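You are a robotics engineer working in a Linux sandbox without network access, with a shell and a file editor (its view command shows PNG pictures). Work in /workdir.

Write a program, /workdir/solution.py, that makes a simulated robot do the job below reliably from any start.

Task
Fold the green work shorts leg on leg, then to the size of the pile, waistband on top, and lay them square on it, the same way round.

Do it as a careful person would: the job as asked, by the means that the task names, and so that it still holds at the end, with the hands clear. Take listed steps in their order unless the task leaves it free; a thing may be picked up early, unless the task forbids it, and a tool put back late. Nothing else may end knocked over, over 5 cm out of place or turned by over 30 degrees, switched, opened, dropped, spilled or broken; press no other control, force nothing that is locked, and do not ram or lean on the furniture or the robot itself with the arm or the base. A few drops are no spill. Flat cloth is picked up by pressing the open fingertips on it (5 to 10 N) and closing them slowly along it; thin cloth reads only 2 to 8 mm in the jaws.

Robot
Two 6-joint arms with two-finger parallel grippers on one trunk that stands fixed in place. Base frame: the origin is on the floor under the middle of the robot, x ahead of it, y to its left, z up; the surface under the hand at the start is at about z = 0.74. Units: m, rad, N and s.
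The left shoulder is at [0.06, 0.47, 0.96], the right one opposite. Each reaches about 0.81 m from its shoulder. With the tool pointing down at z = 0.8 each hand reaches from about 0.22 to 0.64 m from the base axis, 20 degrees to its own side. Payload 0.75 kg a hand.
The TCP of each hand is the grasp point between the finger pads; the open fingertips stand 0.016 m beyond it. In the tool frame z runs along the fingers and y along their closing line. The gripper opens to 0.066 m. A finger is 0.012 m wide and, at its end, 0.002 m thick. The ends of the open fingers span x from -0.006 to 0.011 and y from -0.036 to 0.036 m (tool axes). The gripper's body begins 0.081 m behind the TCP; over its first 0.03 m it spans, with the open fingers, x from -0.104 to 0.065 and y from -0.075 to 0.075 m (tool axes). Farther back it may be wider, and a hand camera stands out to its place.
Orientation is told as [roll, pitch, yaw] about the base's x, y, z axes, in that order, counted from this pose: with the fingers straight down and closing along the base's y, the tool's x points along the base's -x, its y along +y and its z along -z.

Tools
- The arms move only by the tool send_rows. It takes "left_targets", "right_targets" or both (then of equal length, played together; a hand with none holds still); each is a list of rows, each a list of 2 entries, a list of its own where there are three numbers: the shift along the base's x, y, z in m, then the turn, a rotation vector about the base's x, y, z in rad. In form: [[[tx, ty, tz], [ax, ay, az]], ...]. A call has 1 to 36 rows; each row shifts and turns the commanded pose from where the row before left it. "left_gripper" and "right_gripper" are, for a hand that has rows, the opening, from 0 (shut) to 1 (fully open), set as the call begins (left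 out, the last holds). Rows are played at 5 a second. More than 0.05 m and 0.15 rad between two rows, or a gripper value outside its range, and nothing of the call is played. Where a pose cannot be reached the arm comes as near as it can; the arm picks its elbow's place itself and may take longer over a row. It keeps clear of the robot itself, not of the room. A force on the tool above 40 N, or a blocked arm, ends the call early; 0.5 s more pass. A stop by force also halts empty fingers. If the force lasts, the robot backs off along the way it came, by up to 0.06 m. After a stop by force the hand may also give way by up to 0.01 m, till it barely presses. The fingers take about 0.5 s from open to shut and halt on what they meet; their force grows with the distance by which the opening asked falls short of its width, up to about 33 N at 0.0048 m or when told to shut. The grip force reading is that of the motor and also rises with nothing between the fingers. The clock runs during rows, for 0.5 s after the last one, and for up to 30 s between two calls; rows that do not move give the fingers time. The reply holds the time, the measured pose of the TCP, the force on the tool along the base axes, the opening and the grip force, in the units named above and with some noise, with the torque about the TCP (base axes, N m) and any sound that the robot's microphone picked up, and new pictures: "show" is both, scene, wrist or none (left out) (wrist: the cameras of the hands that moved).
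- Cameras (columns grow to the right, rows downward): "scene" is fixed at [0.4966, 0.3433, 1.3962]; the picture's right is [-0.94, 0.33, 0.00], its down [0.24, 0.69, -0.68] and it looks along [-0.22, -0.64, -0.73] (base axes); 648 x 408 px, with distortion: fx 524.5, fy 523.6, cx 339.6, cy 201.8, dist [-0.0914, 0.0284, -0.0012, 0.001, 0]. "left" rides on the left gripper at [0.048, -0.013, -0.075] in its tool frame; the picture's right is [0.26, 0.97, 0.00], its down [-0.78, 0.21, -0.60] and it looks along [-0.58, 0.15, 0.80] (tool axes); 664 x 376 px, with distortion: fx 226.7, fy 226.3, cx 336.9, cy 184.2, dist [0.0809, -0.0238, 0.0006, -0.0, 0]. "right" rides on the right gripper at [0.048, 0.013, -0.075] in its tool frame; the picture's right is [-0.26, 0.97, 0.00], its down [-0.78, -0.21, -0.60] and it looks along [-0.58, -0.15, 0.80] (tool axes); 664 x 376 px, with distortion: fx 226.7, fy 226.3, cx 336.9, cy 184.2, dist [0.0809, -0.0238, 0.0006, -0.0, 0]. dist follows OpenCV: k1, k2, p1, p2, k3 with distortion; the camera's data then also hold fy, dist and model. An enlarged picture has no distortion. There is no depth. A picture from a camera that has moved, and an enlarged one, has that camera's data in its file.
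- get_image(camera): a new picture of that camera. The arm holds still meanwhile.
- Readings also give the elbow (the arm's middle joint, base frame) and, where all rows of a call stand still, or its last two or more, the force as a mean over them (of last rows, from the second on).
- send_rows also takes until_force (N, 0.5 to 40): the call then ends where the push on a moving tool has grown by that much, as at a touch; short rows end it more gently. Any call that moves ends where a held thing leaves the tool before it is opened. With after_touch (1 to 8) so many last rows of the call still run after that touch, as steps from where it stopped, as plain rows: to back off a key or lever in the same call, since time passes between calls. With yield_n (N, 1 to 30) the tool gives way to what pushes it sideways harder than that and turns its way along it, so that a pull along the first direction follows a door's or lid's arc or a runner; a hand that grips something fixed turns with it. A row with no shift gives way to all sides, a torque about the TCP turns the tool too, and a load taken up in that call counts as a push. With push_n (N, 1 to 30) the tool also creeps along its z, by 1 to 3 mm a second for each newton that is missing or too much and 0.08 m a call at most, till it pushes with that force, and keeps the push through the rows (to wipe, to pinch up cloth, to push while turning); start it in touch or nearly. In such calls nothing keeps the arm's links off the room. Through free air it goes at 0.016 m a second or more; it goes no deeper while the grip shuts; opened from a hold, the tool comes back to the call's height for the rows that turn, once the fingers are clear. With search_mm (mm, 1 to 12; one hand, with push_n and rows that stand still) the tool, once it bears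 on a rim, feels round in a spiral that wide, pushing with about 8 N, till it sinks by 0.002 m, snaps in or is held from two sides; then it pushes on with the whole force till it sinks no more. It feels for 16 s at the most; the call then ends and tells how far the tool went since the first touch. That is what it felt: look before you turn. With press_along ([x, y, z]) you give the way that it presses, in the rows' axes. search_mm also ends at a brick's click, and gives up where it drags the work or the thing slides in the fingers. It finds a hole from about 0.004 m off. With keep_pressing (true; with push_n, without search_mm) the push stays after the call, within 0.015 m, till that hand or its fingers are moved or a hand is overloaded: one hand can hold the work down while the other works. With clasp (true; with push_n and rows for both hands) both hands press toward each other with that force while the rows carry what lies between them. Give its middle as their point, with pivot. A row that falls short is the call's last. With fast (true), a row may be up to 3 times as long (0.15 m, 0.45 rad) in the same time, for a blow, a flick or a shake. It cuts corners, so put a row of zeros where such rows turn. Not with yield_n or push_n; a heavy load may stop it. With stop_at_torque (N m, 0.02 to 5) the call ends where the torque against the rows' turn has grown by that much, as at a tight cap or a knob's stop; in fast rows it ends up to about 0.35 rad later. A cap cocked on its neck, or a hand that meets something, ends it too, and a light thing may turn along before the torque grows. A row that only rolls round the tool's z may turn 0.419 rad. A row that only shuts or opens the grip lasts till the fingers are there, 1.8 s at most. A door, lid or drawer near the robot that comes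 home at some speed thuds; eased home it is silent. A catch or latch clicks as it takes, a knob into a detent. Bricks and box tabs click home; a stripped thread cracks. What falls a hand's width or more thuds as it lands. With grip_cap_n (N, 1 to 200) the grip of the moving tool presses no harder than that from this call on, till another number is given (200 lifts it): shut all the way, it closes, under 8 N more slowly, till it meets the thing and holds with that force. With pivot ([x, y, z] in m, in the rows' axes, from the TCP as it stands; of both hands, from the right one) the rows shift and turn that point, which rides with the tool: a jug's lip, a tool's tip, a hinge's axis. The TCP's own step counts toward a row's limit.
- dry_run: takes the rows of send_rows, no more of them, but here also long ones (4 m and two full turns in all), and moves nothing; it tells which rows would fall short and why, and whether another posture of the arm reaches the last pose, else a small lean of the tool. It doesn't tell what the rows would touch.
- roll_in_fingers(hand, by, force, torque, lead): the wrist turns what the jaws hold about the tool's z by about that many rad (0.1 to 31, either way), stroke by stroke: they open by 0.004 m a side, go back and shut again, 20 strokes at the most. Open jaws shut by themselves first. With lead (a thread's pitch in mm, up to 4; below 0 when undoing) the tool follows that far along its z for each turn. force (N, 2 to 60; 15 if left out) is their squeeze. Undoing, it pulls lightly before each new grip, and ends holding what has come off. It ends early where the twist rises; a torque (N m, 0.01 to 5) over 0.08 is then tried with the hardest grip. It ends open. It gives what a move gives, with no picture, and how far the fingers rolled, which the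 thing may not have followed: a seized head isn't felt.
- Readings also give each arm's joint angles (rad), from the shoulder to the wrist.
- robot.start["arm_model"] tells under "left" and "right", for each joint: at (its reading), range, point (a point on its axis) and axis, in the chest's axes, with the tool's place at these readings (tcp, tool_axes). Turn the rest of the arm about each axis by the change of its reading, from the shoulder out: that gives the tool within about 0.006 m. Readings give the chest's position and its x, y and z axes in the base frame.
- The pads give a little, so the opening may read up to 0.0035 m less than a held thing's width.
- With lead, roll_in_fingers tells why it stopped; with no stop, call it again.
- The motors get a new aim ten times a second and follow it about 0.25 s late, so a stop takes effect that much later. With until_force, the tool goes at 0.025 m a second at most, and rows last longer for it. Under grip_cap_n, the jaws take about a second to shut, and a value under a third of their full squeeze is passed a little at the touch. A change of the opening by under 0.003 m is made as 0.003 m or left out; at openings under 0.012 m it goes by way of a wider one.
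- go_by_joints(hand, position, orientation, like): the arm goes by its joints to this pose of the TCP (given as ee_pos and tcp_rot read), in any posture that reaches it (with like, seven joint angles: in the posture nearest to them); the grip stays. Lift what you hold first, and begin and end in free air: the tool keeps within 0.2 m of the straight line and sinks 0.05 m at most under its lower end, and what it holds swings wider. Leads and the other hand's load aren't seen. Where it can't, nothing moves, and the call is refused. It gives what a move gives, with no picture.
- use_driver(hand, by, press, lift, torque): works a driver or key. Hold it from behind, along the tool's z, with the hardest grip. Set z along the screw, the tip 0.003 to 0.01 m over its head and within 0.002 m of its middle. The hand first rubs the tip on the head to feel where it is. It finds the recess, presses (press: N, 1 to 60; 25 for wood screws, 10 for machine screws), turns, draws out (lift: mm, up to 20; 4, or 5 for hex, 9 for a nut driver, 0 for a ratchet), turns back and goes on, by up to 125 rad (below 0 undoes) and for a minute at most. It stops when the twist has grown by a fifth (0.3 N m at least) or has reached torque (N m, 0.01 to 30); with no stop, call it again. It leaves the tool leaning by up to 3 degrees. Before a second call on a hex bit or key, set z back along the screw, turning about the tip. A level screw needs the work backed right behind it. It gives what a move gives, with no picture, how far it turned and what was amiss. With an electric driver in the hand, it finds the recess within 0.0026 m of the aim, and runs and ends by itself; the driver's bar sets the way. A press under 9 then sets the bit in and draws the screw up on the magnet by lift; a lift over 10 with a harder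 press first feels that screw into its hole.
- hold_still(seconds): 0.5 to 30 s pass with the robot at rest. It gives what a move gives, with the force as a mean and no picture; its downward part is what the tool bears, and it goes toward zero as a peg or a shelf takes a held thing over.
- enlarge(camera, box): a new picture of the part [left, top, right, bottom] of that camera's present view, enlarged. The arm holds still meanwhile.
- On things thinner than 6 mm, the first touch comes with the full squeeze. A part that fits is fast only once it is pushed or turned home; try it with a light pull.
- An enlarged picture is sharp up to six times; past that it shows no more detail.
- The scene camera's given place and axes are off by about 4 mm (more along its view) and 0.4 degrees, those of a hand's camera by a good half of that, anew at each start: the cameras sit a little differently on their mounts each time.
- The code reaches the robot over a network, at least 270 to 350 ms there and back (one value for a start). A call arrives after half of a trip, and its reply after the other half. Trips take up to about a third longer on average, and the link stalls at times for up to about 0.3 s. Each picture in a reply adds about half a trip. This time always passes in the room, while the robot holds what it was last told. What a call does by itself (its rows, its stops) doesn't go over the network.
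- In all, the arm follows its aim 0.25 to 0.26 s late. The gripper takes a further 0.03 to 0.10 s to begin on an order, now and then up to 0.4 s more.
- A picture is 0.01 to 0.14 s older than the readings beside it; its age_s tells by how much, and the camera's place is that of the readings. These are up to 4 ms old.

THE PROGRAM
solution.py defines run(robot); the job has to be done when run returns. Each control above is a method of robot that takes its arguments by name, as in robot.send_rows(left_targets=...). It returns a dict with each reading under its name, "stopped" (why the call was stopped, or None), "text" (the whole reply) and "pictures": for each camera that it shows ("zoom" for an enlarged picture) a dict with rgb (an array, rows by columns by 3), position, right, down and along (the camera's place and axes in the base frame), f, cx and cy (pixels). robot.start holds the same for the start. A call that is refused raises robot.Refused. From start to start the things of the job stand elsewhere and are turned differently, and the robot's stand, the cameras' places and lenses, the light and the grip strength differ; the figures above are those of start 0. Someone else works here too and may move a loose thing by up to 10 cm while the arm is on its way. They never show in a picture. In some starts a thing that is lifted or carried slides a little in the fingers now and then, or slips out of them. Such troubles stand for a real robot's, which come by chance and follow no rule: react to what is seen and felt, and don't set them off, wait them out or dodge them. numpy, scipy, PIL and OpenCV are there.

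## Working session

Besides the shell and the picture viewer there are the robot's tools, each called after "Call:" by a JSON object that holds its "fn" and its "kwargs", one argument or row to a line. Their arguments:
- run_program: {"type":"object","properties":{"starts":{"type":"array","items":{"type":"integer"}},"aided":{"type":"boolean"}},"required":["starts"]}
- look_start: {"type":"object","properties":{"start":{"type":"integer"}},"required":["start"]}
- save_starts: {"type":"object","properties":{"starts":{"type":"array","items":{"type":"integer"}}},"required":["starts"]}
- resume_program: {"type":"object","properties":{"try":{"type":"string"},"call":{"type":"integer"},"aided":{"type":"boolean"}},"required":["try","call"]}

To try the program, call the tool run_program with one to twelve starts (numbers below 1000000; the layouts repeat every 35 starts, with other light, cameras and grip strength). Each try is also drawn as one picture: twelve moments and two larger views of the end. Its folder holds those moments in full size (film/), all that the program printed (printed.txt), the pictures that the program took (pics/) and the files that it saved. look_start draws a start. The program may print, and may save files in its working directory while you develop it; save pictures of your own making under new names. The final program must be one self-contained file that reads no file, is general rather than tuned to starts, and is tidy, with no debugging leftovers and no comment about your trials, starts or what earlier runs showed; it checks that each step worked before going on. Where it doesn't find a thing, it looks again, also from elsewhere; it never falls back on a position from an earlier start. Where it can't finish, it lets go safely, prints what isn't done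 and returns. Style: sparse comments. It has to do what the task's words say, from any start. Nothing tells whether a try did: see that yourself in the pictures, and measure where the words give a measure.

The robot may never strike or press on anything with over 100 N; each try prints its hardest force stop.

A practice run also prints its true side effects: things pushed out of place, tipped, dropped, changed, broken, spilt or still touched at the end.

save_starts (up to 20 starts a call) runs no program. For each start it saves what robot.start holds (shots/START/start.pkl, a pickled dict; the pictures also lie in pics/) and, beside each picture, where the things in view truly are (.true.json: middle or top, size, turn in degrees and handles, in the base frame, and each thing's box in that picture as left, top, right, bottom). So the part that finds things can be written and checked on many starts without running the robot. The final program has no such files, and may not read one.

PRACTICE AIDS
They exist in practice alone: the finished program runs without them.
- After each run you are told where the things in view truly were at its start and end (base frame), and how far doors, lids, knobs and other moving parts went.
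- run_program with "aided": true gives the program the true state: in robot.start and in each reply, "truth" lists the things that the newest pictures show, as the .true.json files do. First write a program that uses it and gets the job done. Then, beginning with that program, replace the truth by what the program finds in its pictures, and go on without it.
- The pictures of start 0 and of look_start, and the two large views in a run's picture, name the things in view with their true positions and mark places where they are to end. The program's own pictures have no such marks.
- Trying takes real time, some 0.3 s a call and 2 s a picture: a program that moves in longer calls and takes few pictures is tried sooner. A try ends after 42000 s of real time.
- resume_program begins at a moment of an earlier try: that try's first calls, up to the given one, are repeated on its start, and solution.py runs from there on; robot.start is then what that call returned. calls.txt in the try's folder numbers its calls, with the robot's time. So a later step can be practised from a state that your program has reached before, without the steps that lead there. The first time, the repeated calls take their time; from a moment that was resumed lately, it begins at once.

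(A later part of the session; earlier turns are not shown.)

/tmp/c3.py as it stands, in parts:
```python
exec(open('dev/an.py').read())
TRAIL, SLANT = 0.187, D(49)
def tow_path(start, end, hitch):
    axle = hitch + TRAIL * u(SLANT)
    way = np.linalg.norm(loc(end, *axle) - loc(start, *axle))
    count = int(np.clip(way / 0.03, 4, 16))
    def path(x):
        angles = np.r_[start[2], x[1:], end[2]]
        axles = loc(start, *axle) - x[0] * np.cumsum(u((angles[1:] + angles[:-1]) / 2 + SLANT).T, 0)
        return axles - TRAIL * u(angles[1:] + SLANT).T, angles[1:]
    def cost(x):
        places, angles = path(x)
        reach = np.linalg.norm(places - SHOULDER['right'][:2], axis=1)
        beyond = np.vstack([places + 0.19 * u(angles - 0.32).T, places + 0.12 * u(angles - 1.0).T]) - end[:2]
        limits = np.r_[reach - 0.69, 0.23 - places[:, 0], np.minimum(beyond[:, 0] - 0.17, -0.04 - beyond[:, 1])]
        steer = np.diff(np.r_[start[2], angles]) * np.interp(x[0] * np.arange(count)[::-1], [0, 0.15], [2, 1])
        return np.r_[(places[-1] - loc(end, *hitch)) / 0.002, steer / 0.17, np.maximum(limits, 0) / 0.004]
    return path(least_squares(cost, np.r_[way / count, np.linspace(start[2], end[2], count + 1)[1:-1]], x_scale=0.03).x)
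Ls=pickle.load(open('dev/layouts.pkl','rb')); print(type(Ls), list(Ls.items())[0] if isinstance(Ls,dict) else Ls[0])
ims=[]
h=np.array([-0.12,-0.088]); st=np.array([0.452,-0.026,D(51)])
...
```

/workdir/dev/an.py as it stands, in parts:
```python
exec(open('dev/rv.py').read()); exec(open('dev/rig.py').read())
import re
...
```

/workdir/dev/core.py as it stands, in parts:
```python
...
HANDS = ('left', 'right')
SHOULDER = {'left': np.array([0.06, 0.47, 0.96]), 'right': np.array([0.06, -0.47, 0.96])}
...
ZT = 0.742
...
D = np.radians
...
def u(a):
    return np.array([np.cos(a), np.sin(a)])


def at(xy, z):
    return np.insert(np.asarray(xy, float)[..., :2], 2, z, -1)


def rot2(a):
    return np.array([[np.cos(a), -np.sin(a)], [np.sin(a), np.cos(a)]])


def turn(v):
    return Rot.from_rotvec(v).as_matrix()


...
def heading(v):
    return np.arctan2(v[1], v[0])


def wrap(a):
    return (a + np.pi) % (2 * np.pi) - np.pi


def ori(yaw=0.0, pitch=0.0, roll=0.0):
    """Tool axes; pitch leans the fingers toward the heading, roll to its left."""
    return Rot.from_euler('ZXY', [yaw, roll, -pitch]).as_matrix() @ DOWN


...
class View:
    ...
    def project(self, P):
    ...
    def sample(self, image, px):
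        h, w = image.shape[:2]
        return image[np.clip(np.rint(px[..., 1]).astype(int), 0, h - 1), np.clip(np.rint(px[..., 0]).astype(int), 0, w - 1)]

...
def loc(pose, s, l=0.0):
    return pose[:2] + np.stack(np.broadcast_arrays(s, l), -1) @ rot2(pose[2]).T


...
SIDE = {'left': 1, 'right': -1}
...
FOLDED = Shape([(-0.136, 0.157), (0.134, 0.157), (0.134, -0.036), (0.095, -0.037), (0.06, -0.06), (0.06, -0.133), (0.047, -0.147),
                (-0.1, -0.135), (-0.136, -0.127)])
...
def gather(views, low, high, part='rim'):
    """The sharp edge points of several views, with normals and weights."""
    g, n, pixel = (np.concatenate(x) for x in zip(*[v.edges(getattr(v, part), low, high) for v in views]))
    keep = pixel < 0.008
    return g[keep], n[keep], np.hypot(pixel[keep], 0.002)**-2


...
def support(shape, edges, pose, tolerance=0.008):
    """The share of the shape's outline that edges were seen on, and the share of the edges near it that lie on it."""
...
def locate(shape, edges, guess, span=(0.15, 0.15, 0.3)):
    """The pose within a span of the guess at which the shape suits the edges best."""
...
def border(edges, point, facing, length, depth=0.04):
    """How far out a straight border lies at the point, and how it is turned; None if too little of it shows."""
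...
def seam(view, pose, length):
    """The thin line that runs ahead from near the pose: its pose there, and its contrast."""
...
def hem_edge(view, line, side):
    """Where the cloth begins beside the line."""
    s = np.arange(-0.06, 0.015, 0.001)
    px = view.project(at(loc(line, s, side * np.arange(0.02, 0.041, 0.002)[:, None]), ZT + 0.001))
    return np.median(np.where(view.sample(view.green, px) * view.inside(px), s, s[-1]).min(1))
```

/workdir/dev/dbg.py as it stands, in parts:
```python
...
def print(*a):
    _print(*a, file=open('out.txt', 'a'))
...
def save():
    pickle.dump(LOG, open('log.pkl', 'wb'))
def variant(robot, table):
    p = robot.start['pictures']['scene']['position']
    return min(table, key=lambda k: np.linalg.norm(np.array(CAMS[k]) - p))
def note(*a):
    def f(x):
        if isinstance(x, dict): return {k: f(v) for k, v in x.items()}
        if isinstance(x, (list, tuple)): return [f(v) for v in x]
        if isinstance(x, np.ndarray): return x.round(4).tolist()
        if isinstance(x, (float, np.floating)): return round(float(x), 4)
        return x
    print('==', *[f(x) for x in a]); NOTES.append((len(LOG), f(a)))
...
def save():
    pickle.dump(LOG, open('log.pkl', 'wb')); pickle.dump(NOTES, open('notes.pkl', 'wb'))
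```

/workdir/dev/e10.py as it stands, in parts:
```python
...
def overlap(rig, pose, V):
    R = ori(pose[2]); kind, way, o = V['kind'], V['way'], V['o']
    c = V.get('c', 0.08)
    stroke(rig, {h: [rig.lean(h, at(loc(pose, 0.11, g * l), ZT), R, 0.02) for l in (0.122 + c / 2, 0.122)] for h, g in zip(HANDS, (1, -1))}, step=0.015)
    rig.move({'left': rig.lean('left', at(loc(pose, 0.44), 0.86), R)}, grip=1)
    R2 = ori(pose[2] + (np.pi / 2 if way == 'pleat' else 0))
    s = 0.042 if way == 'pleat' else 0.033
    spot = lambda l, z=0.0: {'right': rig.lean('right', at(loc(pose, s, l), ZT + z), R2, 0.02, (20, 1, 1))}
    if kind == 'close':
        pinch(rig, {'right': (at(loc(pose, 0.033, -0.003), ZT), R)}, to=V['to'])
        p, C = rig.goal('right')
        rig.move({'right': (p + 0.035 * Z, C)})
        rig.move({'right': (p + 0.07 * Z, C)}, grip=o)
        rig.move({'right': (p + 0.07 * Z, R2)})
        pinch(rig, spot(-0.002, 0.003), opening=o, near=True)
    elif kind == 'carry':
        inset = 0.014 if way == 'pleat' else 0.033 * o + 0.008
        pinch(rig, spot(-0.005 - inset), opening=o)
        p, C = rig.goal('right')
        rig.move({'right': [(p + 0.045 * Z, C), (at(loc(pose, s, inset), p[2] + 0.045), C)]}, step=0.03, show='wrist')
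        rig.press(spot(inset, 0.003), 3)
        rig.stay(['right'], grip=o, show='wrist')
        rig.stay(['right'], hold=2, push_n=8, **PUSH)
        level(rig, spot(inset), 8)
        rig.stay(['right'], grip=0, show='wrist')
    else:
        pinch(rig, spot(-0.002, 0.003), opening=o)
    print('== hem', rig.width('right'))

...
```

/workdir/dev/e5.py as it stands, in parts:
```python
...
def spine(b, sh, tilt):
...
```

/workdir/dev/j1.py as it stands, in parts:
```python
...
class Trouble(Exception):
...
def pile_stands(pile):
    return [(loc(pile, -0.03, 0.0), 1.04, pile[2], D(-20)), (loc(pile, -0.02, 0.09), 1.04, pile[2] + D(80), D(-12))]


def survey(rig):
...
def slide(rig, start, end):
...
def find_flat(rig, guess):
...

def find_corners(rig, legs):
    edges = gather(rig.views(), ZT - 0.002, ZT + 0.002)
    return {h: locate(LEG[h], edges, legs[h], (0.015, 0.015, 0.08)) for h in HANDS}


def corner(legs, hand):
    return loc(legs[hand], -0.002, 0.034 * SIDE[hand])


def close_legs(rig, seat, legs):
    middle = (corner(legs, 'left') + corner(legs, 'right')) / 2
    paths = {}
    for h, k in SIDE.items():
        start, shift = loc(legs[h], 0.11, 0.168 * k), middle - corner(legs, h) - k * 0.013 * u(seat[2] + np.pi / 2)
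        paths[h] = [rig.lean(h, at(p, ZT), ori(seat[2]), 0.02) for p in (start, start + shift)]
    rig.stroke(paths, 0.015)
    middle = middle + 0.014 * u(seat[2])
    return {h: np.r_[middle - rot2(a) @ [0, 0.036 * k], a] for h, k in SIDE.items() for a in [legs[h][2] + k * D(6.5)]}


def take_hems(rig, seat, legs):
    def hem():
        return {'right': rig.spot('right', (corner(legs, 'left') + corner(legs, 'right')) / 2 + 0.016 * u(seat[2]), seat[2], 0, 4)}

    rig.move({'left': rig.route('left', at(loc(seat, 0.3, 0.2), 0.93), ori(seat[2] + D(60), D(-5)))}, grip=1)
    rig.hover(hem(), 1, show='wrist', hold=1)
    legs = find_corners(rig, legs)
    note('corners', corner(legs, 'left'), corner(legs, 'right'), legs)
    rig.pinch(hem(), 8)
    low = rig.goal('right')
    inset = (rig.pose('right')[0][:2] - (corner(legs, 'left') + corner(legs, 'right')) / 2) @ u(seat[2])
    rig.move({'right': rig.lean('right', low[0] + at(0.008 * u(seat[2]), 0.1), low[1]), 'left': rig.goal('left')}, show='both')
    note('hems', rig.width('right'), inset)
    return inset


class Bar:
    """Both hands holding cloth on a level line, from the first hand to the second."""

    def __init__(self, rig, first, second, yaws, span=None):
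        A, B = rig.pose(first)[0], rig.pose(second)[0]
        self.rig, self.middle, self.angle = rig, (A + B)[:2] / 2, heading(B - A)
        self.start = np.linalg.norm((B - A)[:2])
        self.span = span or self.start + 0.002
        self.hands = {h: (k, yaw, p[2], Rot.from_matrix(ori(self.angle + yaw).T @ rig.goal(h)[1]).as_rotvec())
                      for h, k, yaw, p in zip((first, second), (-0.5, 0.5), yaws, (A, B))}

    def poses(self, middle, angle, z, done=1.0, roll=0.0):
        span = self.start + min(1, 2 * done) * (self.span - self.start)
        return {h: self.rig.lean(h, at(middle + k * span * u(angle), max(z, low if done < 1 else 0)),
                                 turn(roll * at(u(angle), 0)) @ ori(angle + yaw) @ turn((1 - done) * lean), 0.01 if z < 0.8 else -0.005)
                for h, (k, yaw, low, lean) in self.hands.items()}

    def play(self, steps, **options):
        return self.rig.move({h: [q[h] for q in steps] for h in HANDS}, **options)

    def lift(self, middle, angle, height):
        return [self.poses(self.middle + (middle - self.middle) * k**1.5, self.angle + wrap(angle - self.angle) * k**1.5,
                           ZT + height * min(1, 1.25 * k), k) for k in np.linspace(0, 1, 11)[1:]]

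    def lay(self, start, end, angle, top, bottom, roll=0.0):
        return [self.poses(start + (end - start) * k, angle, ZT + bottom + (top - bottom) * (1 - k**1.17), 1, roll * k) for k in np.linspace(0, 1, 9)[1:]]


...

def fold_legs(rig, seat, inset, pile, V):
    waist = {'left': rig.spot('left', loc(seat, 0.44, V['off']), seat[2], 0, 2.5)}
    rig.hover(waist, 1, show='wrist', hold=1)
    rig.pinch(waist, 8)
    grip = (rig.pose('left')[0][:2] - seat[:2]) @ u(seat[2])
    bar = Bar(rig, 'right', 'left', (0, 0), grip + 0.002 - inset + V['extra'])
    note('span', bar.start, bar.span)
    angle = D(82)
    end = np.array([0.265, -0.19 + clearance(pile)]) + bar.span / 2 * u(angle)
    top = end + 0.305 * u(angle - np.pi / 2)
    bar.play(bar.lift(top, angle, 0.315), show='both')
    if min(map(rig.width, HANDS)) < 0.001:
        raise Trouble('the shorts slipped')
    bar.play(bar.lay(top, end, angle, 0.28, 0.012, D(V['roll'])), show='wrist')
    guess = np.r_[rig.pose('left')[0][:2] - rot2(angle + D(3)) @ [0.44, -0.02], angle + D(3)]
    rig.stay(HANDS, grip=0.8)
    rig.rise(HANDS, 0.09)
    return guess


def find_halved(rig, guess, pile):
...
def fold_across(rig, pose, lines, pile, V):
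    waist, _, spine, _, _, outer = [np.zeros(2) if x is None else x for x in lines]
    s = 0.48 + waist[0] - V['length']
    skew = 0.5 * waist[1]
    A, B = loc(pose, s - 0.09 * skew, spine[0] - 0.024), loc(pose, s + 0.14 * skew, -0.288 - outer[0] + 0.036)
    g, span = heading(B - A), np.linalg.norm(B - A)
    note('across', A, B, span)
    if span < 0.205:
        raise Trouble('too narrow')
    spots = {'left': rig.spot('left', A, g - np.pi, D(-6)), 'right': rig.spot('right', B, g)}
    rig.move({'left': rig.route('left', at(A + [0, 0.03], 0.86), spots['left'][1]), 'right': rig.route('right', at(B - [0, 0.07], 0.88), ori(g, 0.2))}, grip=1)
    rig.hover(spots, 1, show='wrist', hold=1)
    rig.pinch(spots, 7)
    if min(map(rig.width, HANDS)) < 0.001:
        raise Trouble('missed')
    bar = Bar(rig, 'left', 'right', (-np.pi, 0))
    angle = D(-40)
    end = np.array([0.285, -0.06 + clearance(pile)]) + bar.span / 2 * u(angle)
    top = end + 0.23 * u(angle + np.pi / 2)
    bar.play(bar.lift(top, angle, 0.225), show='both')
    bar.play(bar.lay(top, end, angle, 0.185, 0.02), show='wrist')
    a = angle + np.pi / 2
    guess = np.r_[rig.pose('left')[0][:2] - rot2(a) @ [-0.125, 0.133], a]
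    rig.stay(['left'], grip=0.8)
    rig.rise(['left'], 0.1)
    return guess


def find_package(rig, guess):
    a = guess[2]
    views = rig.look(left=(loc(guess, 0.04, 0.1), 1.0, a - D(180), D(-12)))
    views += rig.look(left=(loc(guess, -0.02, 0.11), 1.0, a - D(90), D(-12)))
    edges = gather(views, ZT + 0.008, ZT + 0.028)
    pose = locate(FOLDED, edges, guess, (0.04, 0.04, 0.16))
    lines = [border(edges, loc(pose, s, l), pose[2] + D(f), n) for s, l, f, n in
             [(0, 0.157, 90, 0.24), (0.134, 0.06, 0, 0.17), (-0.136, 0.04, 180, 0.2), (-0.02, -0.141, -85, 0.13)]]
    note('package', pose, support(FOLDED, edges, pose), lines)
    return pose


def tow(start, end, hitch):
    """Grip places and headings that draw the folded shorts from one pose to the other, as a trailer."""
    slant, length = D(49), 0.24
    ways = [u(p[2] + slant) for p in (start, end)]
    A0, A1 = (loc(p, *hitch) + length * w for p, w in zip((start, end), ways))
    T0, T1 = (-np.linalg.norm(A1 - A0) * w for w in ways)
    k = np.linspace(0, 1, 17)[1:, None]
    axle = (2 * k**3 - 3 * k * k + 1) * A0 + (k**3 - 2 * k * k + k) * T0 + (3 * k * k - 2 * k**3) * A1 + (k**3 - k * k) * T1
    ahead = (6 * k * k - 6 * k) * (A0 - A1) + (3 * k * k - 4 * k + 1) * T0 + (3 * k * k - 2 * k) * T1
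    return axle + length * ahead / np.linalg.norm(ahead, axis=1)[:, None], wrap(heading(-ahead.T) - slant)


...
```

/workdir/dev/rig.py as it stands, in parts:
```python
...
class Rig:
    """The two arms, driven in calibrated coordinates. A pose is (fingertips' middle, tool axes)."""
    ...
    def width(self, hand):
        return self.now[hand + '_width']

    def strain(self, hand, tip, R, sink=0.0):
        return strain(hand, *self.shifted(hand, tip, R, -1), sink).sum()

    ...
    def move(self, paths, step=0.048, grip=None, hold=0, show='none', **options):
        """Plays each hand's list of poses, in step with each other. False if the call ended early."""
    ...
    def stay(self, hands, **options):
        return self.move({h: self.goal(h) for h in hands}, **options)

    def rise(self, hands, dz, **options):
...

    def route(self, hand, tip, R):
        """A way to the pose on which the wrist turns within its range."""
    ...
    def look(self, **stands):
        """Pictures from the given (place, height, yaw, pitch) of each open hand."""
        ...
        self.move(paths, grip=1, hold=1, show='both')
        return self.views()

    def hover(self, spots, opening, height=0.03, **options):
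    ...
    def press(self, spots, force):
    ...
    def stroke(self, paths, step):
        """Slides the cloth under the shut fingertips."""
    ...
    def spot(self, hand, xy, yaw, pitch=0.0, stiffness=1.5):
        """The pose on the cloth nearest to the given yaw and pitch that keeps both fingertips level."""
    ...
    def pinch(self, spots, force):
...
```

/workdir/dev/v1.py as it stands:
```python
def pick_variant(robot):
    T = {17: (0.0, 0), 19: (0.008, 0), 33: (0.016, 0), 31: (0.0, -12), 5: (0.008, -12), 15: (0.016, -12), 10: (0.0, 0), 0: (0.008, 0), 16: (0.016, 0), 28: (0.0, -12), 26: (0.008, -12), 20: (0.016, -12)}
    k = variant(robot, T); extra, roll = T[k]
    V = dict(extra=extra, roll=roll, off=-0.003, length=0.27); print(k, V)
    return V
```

View /workdir/dev/o.png

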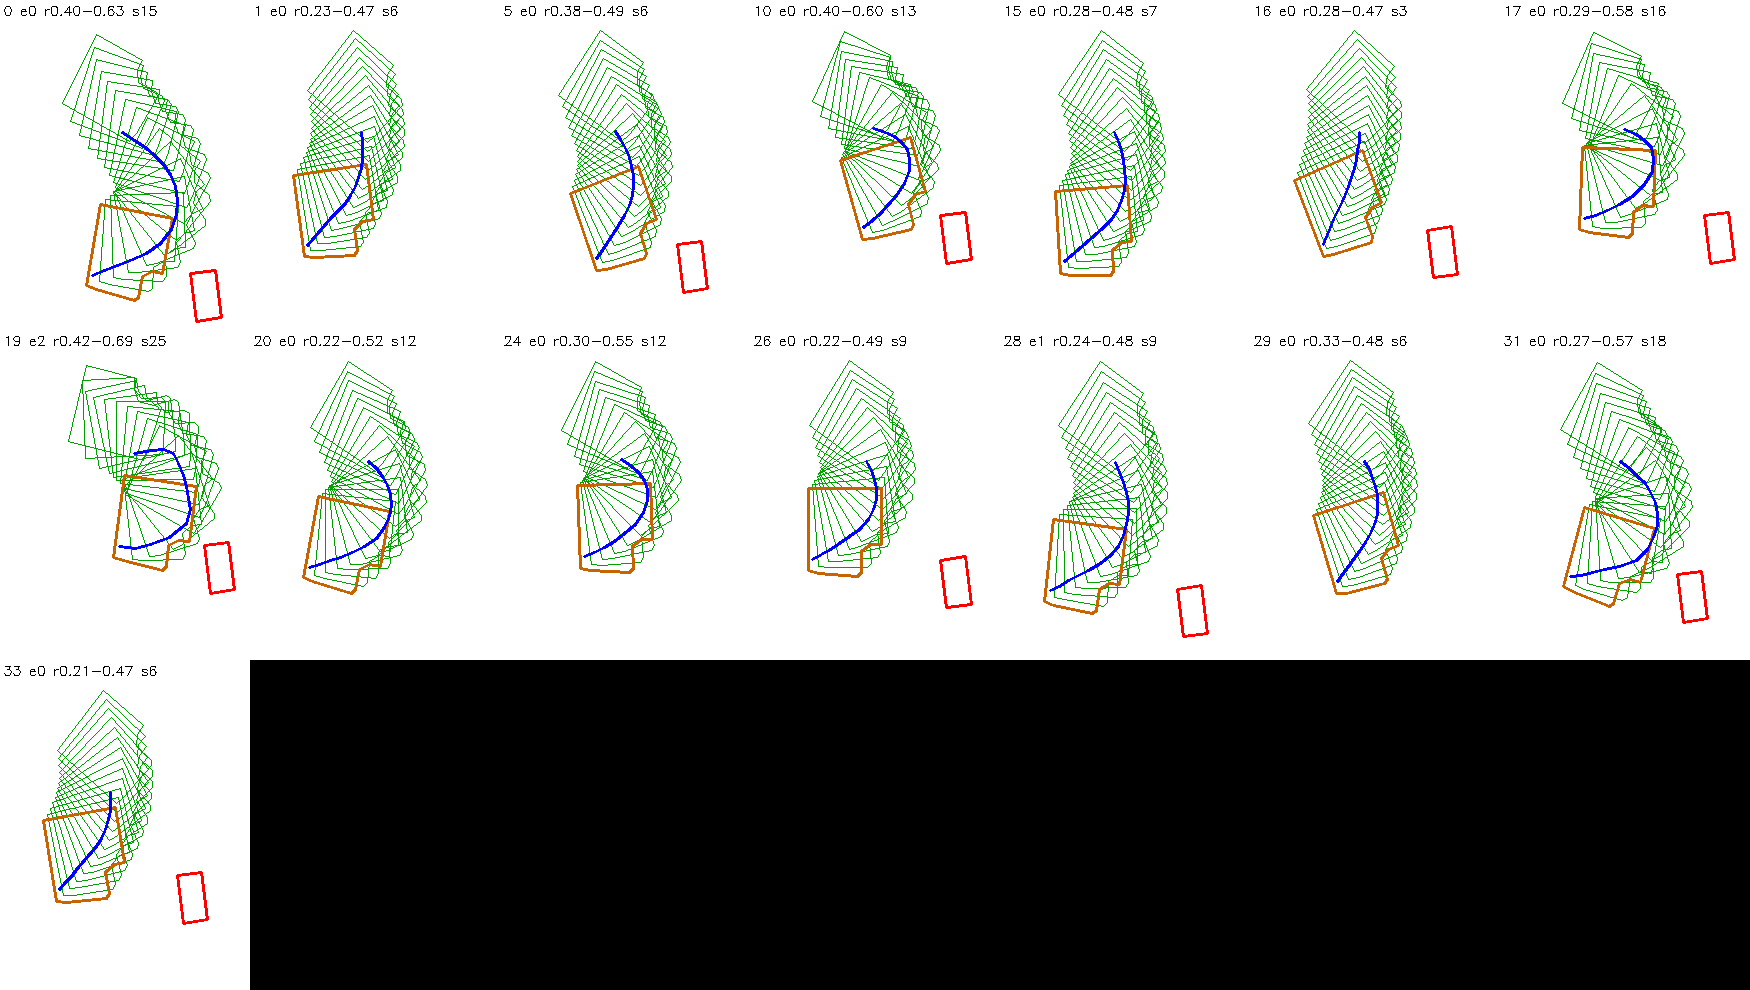

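```bash
cd /workdir && python3 - <<'E'
s=open('dev/j1.py').read()
def cut(s,a,b,new):
    i=s.index(a); j=s.index(b,i) if b else len(s); return s[:i]+new+s[j:]
s=cut(s,'def find_corners','def corner','')
s=cut(s,'def close_legs','class Bar','''def close_legs(rig, seat, legs):
    """Pushes the legs together; the expected pose of the gap between their hems."""
    middle = (corner(legs, 'left') + corner(legs, 'right')) / 2
    across = u(seat[2] + np.pi / 2)
    if (corner(legs, 'left') - corner(legs, 'right')) @ across > 0.015:
        paths = {}
        for h, k in SIDE.items():
            start = loc(legs[h], 0.11, 0.168 * k)
            paths[h] = [rig.lean(h, at(p, ZT), ori(seat[2]), 0.02) for p in (start, start + middle - corner(legs, h) - k * 0.013 * across)]
        rig.stroke(paths, 0.015)
        middle = middle + 0.014 * u(seat[2])
    angle = (legs['left'][2] + legs['right'][2]) / 2
    return np.r_[middle + 0.015 * u(angle), angle]


def grasp(rig, spots, force):
    for attempt in range(3):
        rig.pinch(spots, force + attempt)
        spots = {h: spot for h, spot in spots.items() if not rig.holds(h)}
        if not spots:
            return
        rig.rise(spots, 0.05)
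        rig.hover(spots, 1)
    raise Trouble('the cloth could not be pinched')


def gap_beside(rig, side):
    """The share of bare table that shows right beside a fingertip of the right hand."""
    view, (tip, R) = rig.view('right'), rig.pose('right')
    px = view.project(tip + np.array([(x, side * y, 0) for x in np.arange(0.005, 0.0095, 0.001) for y in np.arange(0.004, 0.014, 0.001)]) @ R.T)
    return np.mean((view.sample(view.green, px) == 0) & (view.sample(view.light, px) > 3.4))


def take_hems(rig, seat, legs, miss):
    """Lifts the inner corners of both hems in one pinch; how far inside the hems it lies, or None if a leg was missed."""
    guess = close_legs(rig, seat, legs)
    rig.move({'left': rig.route('left', at(loc(seat, 0.3, 0.2), 0.93), ori(seat[2] + D(60), D(-5)))}, grip=1)
    rig.hover({'right': rig.spot('right', guess, seat[2], 0, 4)}, 1, 0.04, show='wrist', hold=1)
    view = rig.view('right')
    line, contrast = seam(view, guess, 0.06)
    line = line if contrast > 0.06 else guess
    left, right = (loc(line, hem_edge(view, line, k) + 0.016, 0.03 * k - 0.002 + miss) for k in SIDE.values())
    yaw = seat[2] + np.clip(wrap(heading(left - right) - np.pi / 2 - seat[2]), -0.25, 0.25)
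    spots = {'right': rig.spot('right', (left + right) / 2, yaw, 0, 4)}
    note('hem', guess, line, contrast, left, right)
    rig.hover(spots, 1, 0.025)
    grasp(rig, spots, 8)
    tip, R = rig.pose('right')
    gaps = []
    for side, shift in ((-1, 0.03), (1, -0.005)):
        rig.move({'right': rig.lean('right', at(loc(np.r_[tip[:2], seat[2]], 0.008, shift), ZT + 0.1), R)}, show='wrist')
        gaps.append(gap_beside(rig, side))
    note('hems', rig.width('right'), gaps, tip[:2] - (left + right) / 2)
    if rig.holds('right') and max(gaps) < 0.4:
        return 0.016 + (tip[:2] - (left + right) / 2) @ u(seat[2])
    rig.move({'right': (tip + 0.025 * Z, R)})
    rig.press({'right': (tip, R)}, 3)
    rig.stay(['right'], grip=1, show='wrist')
    rig.rise(['right'], 0.08)


''')
s=cut(s,'    def poses(self','    def lift','''    def poses(self, middle, angle, z, done=1.0):
        span = self.start + min(1, 2 * done) * (self.span - self.start)
        poses = {}
        for h, (k, yaw, low, lean) in self.hands.items():
            tip = at(middle + k * span * u(angle), max(z, low if done < 1 else 0))
            arm = heading(tip - SHOULDER[h])
            R = ori(np.clip(angle + yaw, arm - 2.7, arm + 2.7)) @ turn((1 - done) * lean)
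            poses[h] = self.rig.lean(h, tip, R, 0.01 if z < 0.8 else -0.005)
        return poses

    def play(self, steps, **options):
        if not self.rig.move({h: [q[h] for q in steps] for h in HANDS}, **options) and all(map(self.rig.holds, HANDS)):
            self.rig.move(steps[-1], step=0.03, **options)
        if not all(map(self.rig.holds, HANDS)):
            raise Trouble('the shorts slipped out of the fingers')

''')
s=s.replace("bottom, roll=0.0):","bottom):").replace("(1 - k**1.17), 1, roll * k)","(1 - k**1.17))")
s=cut(s,'def fold_legs','    grip = (rig','''def fold_legs(rig, seat, inset, pile, V):
    rig.hover({'left': rig.spot('left', loc(seat, 0.44), seat[2], 0, 2.5)}, 1, show='wrist', hold=1)
    guess = np.r_[loc(seat, 0.42), seat[2] + np.pi]
    line, contrast = seam(rig.view('left'), guess, 0.026)
    note('waist', guess, line, contrast)
    if contrast < 0.05 or np.linalg.norm(line[:2] - guess[:2]) > 0.025:
        line = guess
    grasp(rig, {'left': rig.spot('left', loc(np.r_[line[:2], seat[2]], 0.02, V['off']), seat[2], 0, 2.5)}, 8)
''')
s=s.replace(" - inset + V['extra'])"," - inset)").replace("0.28, 0.012, D(V['roll']))","0.28, 0.012)")
s=s.replace('''    if min(map(rig.width, HANDS)) < 0.001:
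        raise Trouble('the shorts slipped')
''','')
s=cut(s,"    skew = 0.5","    spots = {'left': rig.spot('left', A","""    inner, outer = spine[0] - 0.022, -0.288 - outer[0] + 0.032
    spare = min(inner - outer - 0.216, 0)
    A, B = loc(pose, s, inner - 0.5 * spare), loc(pose, s, outer + 0.5 * spare)
    g = heading(B - A)
    note('across', A, B, np.linalg.norm(B - A))
""")
s=s.replace('''    rig.pinch(spots, 7)
    if min(map(rig.width, HANDS)) < 0.001:
        raise Trouble('missed')
''','''    grasp(rig, spots, 7)
''')
s=s.replace('''    note('package', pose, support(FOLDED, edges, pose), lines)
    return pose
''','''    note('package', pose, support(FOLDED, edges, pose), lines)
    return pose, 0.0 if lines[1] is None else lines[1][1]
''')
t=open('/tmp/c3.py').read(); t=t[t.index('def tow_path'):t.index('Ls=pickle')]
t=t.replace('''hitch):
''','''hitch):
    """Grip places and headings that draw the folded shorts from one pose to another, like a trailer."""
''',1).replace('\n    def','\n\n    def').replace('\n    return path','\n\n    return path')
s=cut(s,'def tow(',None,'TRAIL, SLANT = 0.187, D(49)\n\n\n'+t+'''

def watch(rig, pose):
    """A pose from which the left camera looks along the waistband."""
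    band = loc(pose, 0.134, 0.06)
    eyes = SHOULDER['left'][:2] + np.concatenate([r * u(np.arange(-1.15, -0.2, 0.03)).T for r in (0.45, 0.5, 0.55, 0.6)])
    p = (eyes - band) @ rot2(pose[2])
    eye = eyes[np.argmin(abs(p[:, 1] - 0.3) + 2 * abs(p[:, 0]))]
    pitch = np.arctan2(np.linalg.norm(band - eye) + 0.09, 0.38) - D(14)
    return rig.lean('left', at(eye, 1.1), ori(heading(band - eye), pitch))


def lay_on_pile(rig, pose, skew, pile, V):
    goal = np.r_[loc(pile, -0.003), pile[2]]
    hitch = (rig.pose('right')[0][:2] - pose[:2]) @ rot2(pose[2])
    lag = np.zeros(3)
    for rest in (0.25, 0.14, 0.065, 0.0):
        places, angles = tow_path(pose, goal, hitch)
        left = np.r_[np.cumsum(np.linalg.norm(np.diff(places[::-1], axis=0), axis=1))[::-1], 0]
        last = np.argmin(abs(left - rest))
        tips = at(places, np.interp(left, [0, 0.12], [0.797, V['high']])) + lag
        path = [rig.lean('right', tip, ori(a - np.pi / 2)) for tip, a in zip(tips[:last + 1], angles)]
        angle = angles[last]
        rig.move({'right': path, 'left': watch(rig, np.r_[places[last] - rot2(angle) @ hitch, angle])}, step=0.035, hold=1, show='both')
        if not rig.holds('right'):
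            raise Trouble('the shorts slipped out of the fingers')
        tip = rig.pose('right')[0]
        lag = np.clip(rig.goal('right')[0] - tip, -0.015, 0.015)
        band = border(gather([rig.view('left')], 0.765, 0.765), tip[:2] + rot2(angle) @ ([0.134, 0.06] - hitch), angle + skew, 0.17, 0.06)
        note('tow', hitch, tip, places[last], np.degrees(angle), band, len(places), last, np.linalg.norm(places[-1] - loc(goal, *hitch)))
        if band is not None and abs(band[1]) < 0.25:
            angle += V['gain'] * band[1]
        pose = np.r_[tip[:2] - rot2(angle) @ hitch, angle]
    rig.stay(['right'], grip=0.8)
    rig.rise(['right'], 0.1)
    views = []
    for stand in pile_stands(pile):
        views += rig.look(right=stand, left=([0.36, 0.15], 1.0, D(-60), 0))
    edges = gather(views, 0.775, 0.795)
    pose = locate(FOLDED, edges, pile, (0.06, 0.06, 0.2))
    note('end', (pose[:2] - pile[:2]) @ rot2(pile[2]), np.degrees(pose[2] - pile[2]), support(FOLDED, edges, pose))


def run(robot):
    V = pick_variant(robot)
    rig = Rig(robot)
    try:
        pose, pile = survey(rig)
        x = np.clip(pose[0] - 0.02, 0.232, 0.26)
        seat = np.array([x, np.clip(pose[1], 0.02, 0.055), D(22 + (x - 0.232) * 100)])
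        slide(rig, pose, seat)
        for attempt in range(3):
            seat, legs = find_flat(rig, seat)
            inset = take_hems(rig, seat, legs, 0 if attempt else V['miss'])
            if inset is not None:
                break
        else:
            raise Trouble('both hems could not be taken')
        guess = fold_legs(rig, seat, inset, pile, V)
        pose, lines, pile = find_halved(rig, guess, pile)
        guess = fold_across(rig, pose, lines, pile, V)
        lay_on_pile(rig, *find_package(rig, guess), pile, V)
    except Trouble as trouble:
        note('trouble', str(trouble))
    finally:
        save()
''')
open('dev/j2.py','w').write(s)
s=open('dev/rig.py').read()
s=s.replace('''    def strain(self''','''    def holds(self, hand):
        return 0.001 < self.width(hand) < 0.03

    def strain(self''',1)
open('dev/rig.py','w').write(s)
open('dev/v1.py','w').write('''def pick_variant(robot):
    T = {19: {}, 33: {}, 5: {}, 15: dict(miss=-0.018), 0: dict(miss=0.022), 6: {}, 7: {}, 9: {}, 11: {}, 13: {}, 14: {}, 18: {}}
    k = variant(robot, T)
    V = dict(dict(off=-0.013, length=0.277, miss=0, high=0.84, gain=0.75), **T[k]); print(k, V)
    return V
''')
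E
python3 dev/build.py dev/core.py dev/rig.py dev/dbg.py dev/v1.py dev/j2.py
python3 - <<'E'
s=open('/workdir/dev/fake.py').read()
s+='''    def get_image(s, camera): return s.st
'''
open('/workdir/dev/fake.py','w').write(s)
s=open('/tmp/f4.py').read()
s=s.replace("    g['find_corners']=lambda rig,l:l\n","    g['seam']=lambda v,q,l:(q,1); g['hem_edge']=lambda *a:-0.015; g['gap_beside']=lambda *a:0\n")
s=s.replace("P={'31'","P={'0':[.515,-.634,-.175],'33':[.33,-.5,.17],'31'").replace("[.55,-.42,D(-8)]","[.611,-.426,D(-8)]")
open('/tmp/f4.py','w').write(s)
E
python3 /tmp/f4.py 19 2>&1 | cut -c1-170 | tail -62; python3 /tmp/f4.py 0 33 31 8 2>&1 | cut -c1-170
```

```text
    l [0.41  0.206 0.998] [-95. -15.   0.] err [0. 0. 8.] [-0.  0. -0.] F [0.2, -1.1, -0.1] Tx -0.01 w 0.066
    r [ 0.581 -0.422  1.048] [-8.8  3.3  5.8] err [0. 0. 8.] [-0.  0.  0.] F [1.4, 0.7, 0.6] Tx 0.03 w 0.066
[28 look<find_halved] t=59.6 wall=1  
    l [0.479 0.07  0.998] [175. -15.   0.] err [0. 0. 8.] [-0.  0. -0.] F [0.2, -1.1, -0.1] Tx 0.0 w 0.066
    r [ 0.604 -0.334  1.048] [ 74.2  -2.5 -16.9] err [0. 0. 8.] [-0.  0. -0.] F [1.4, 0.7, 0.6] Tx -0.02 w 0.066
== halved [0.266, -0.1828, 1.4835] [0.192, 0.163] [None, None, None, None, None, None] pile [0.611, -0.426, -0.1396] 1
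== across [0.3056, 0.0176] [0.5387, -0.0028] 0.234
[29 fold_across<run] t=62.5 wall=1  
    l [0.306 0.048 0.868] [175.  -6.   0.] err [0. 0. 8.] [-0.  0. -0.] F [0.2, -1.1, -0.1] Tx 0.0 w 0.066
    r [ 0.539 -0.073  0.888] [-4.1 15.2  3.9] err [0. 0. 8.] [ 0.  0. -0.] F [1.4, 0.7, 0.6] Tx 0.03 w 0.066
[30 hover<fold_across] t=64.4 wall=1  
    l [0.306 0.018 0.781] [175.  -6.   0.] err [0. 0. 8.] [-0.  0. -0.] F [0.2, -1.1, -0.1] Tx 0.0 w 0.066
    r [ 0.539 -0.003  0.781] [11. 34.  0.] err [ 0. -0.  8.] [-0.  0. -0.] F [1.4, 0.7, 0.6] Tx 0.02 w 0.066
[31 press<pinch] t=66.5 wall=1  
    l [0.304 0.021 0.747] [175.  -6.   0.] err [0. 0. 0.] [ 0.  0. -0.] F [0.2, -1.1, -0.1] Tx 0.0 w 0.066
    r [ 0.536 -0.006  0.747] [11. 34.  0.] err [0. 0. 0.] [ 0.  0. -0.] F [1.4, 0.7, 0.6] Tx 0.02 w 0.066
[32 stay<pinch] t=67.6 wall=1  
    l [0.304 0.021 0.747] [175.  -6.   0.] err [0. 0. 8.] [ 0.  0. -0.] F [0.2, -1.1, -0.1] Tx 0.0 w 0.004
    r [ 0.536 -0.006  0.747] [11. 34.  0.] err [ 0. -0.  8.] [0. 0. 0.] F [1.4, 0.7, 0.6] Tx 0.02 w 0.004
[33 play<fold_across] t=70.3 wall=1  
    l [0.433 0.138 0.975] [163.6  -0.    0. ] err [0. 0. 8.] [ 0.  0. -0.] F [0.2, -1.1, -0.1] Tx 0.0 w 0.004
    r [ 0.613 -0.013  0.975] [-35.5  11.   44.2] err [ 0. -0.  8.] [ 0. -0.  0.] F [1.4, 0.7, 0.6] Tx 0.04 w 0.004
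[34 play<fold_across] t=72.8 wall=1  
    l [ 0.285 -0.038  0.77 ] [140.  -0.   0.] err [0. 0. 8.] [ 0.  0. -0.] F [0.2, -1.1, -0.1] Tx 0.01 w 0.004
    r [ 0.466 -0.19   0.77 ] [-40.   0.   0.] err [0. 0. 8.] [ 0. -0.  0.] F [1.4, 0.7, 0.6] Tx 0.04 w 0.004
[35 stay<fold_across] t=73.9 wall=1  
    l [ 0.285 -0.038  0.77 ] [140.  -0.   0.] err [0. 0. 8.] [ 0.  0. -0.] F [0.2, -1.1, -0.1] Tx 0.01 w 0.05280000000000001
[36 rise<fold_across] t=75.4 wall=1  
    l [ 0.285 -0.038  0.87 ] [140.  -0.   0.] err [0. 0. 8.] [ 0.  0. -0.] F [0.2, -1.1, -0.1] Tx 0.01 w 0.05280000000000001
[37 look<find_package] t=78.7 wall=1  
    l [0.416 0.067 1.008] [-130.8  -11.8    3.9] err [0. 0. 8.] [ 0.  0. -0.] F [0.2, -1.1, -0.1] Tx -0.01 w 0.066
[38 look<find_package] t=82.2 wall=1  
    l [0.37  0.028 1.008] [-39.7   2.6  -3.8] err [ 0. -0.  8.] [ 0.  0. -0.] F [0.2, -1.1, -0.1] Tx -0.01 w 0.066
== package [0.4672, -0.0278, 0.8727] [0.1921, 0.0969] [None, None, None, None]
[39 lay_on_pile<run] t=86.9 wall=1  
    r [ 0.694 -0.446  0.848] [-36.9  11.1   9.9] err [0. 0. 8.] [-0. -0.  0.] F [1.4, 0.7, 0.6] Tx 0.04 w 0.004
    l [0.482 0.044 1.108] [-37.4  32.1  -0. ] err [ 0. -0.  8.] [ 0.  0. -0.] F [0.2, -1.1, -0.1] Tx -0.01 w 0.066
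== tow [-0.125, -0.1027] [0.6941, -0.4462, 0.848] [0.6941, -0.4462] 52.1061 None 14 9 0.0007
[40 lay_on_pile<run] t=89.8 wall=1  
    r [ 0.581 -0.505  0.837] [-71.  -0.   0.] err [0. 0. 8.] [-0. -0.  0.] F [1.4, 0.7, 0.6] Tx 0.04 w 0.004
    l [0.605 0.22  1.108] [-70.7  44.1   0.3] err [0. 0. 8.] [ 0.  0. -0.] F [0.2, -1.1, -0.1] Tx -0.01 w 0.066
== tow [-0.125, -0.1027] [0.5809, -0.5045, 0.8372] [0.5809, -0.5045] 18.9713 None 4 1 0.0005
[41 lay_on_pile<run] t=91.5 wall=1  
    r [ 0.525 -0.513  0.817] [-84.9  -0.    0. ] err [0. 0. 8.] [0. 0. 0.] F [1.4, 0.7, 0.6] Tx 0.03 w 0.004
    l [0.619 0.253 1.108] [-73.8  48.6   1.7] err [0. 0. 8.] [ 0.  0. -0.] F [0.2, -1.1, -0.1] Tx -0.01 w 0.066
== tow [-0.125, -0.1027] [0.5245, -0.5129, 0.8167] [0.5245, -0.5129] 5.0839 None 4 1 0.0003
[42 lay_on_pile<run] t=93.8 wall=1  
    r [ 0.47  -0.51   0.797] [-98.  -0.   0.] err [0. 0. 8.] [0. 0. 0.] F [1.4, 0.7, 0.6] Tx 0.03 w 0.004
    l [0.552 0.126 1.108] [-68.9  45.2  -0. ] err [ 0. -0.  8.] [ 0. -0. -0.] F [0.2, -1.1, -0.1] Tx -0.01 w 0.066
== tow [-0.125, -0.1027] [0.4698, -0.5097, 0.797] [0.4698, -0.5097] -8.0 None 4 3 0.0002
[43 stay<lay_on_pile] t=94.9 wall=1  
    r [ 0.47  -0.51   0.797] [-98.  -0.   0.] err [0. 0. 8.] [0. 0. 0.] F [1.4, 0.7, 0.6] Tx 0.03 w 0.05280000000000001
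[44 rise<lay_on_pile] t=96.4 wall=1  
    r [ 0.47  -0.51   0.897] [-98.  -0.   0.] err [0. 0. 8.] [0. 0. 0.] F [1.4, 0.7, 0.6] Tx 0.03 w 0.05280000000000001
[45 look<lay_on_pile] t=99.7 wall=1  
    r [ 0.581 -0.422  1.048] [-8.8  3.3  5.8] err [0. 0. 8.] [0. 0. 0.] F [1.4, 0.7, 0.6] Tx 0.03 w 0.066
    l [0.36  0.15  1.008] [-60.   0.  -0.] err [-0. -0.  8.] [ 0. -0. -0.] F [0.2, -1.1, -0.1] Tx -0.01 w 0.066
[46 look<lay_on_pile] t=103.0 wall=1  
    r [ 0.604 -0.334  1.048] [ 74.2  -2.5 -16.9] err [0. 0. 8.] [-0.  0.  0.] F [1.4, 0.7, 0.6] Tx -0.02 w 0.066
    l [0.36  0.15  1.008] [-60.  -0.  -0.] err [-0. -0.  8.] [ 0. -0. -0.] F [0.2, -1.1, -0.1] Tx -0.01 w 0.066
== end [0.0, 0.0] 0.0 [0.0, 0.0]
   t 102.99999999999997
0 [[0.234, -0.08, -0.003], [0.515, -0.634, -0.175]]
   !! right [ 0.4921 -0.6298  1.0627] [ -9.8 -15.5  -0.6] [0.0039 0.     0.     0.     0.0041 0.     0.     0.    ]
   !! right [ 0.4921 -0.6298  1.0627] [ -9.8 -15.5  -0.6] [0.0039 0.     0.     0.     0.0041 0.     0.     0.    ]
== tow [-0.125, -0.1025] [0.6028, -0.6113, 0.848] [0.6028, -0.6113] 39.7511 None 16 10 0.0002
== tow [-0.125, -0.1025] [0.4894, -0.6828, 0.84] [0.4894, -0.6828] 11.7123 None 6 2 0.0003
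== tow [-0.125, -0.1025] [0.4297, -0.7017, 0.8184] [0.4297, -0.7017] 0.0566 None 4 1 0.0002
== tow [-0.125, -0.1025] [0.371, -0.7126, 0.797] [0.371, -0.7126] -10.0268 None 4 3 0.0001
   !! right [ 0.4921 -0.6298  1.0627] [ -9.8 -15.5  -0.6] [0.0039 0.     0.     0.     0.0041 0.     0.     0.    ]
   !! right [ 0.4921 -0.6298  1.0627] [ -9.8 -15.5  -0.6] [0.0039 0.     0.     0.     0.0041 0.     0.     0.    ]
   t 103.99999999999997
33 [[0.172, 0.128, -0.013], [0.33, -0.5, 0.17]]
== tow [-0.125, -0.1025] [0.377, -0.4214, 0.848] [0.377, -0.4214] 26.1957 None 15 6 0.0018
== tow [-0.125, -0.1025] [0.2963, -0.5225, 0.84] [0.2963, -0.5225] 14.2661 None 8 3 0.0018
== tow [-0.125, -0.1025] [0.259, -0.5724, 0.8192] [0.259, -0.5724] 11.4277 None 4 1 0.0018
== tow [-0.125, -0.1025] [0.223, -0.6227, 0.797] [0.223, -0.6227] 9.7403 None 4 3 0.0018
   t 100.99999999999997
31 [[0.189, 0.027, 0.036], [0.438, -0.55, -0.279]]
== tow [-0.125, -0.1025] [0.5452, -0.5328, 0.848] [0.5452, -0.5328] 38.904 None 16 9 0.0001
== tow [-0.125, -0.1025] [0.4096, -0.5939, 0.84] [0.4096, -0.5939] 5.4194 None 6 2 0.0001
== tow [-0.125, -0.1025] [0.346, -0.6061, 0.8184] [0.346, -0.6061] -6.6247 None 4 1 0.0001
== tow [-0.125, -0.1025] [0.2866, -0.6132, 0.797] [0.2866, -0.6132] -16.0 None 4 3 0.0001
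   t 103.39999999999996
8 [[0.176, 0.02, -0.017], [0.36, -0.56, 0.0]]
== tow [-0.125, -0.1025] [0.431, -0.5051, 0.848] [0.431, -0.5051] 31.6888 None 16 8 0.0001
== tow [-0.125, -0.1025] [0.3437, -0.5797, 0.84] [0.3437, -0.5797] 13.4683 None 7 2 0.0001
== tow [-0.125, -0.1025] [0.2868, -0.622, 0.8214] [0.2868, -0.622] 5.4608 None 4 1 0.0001
== tow [-0.125, -0.1025] [0.232, -0.6625, 0.797] [0.232, -0.6625] 0.0 None 4 3 0.0
   t 101.19999999999997
```

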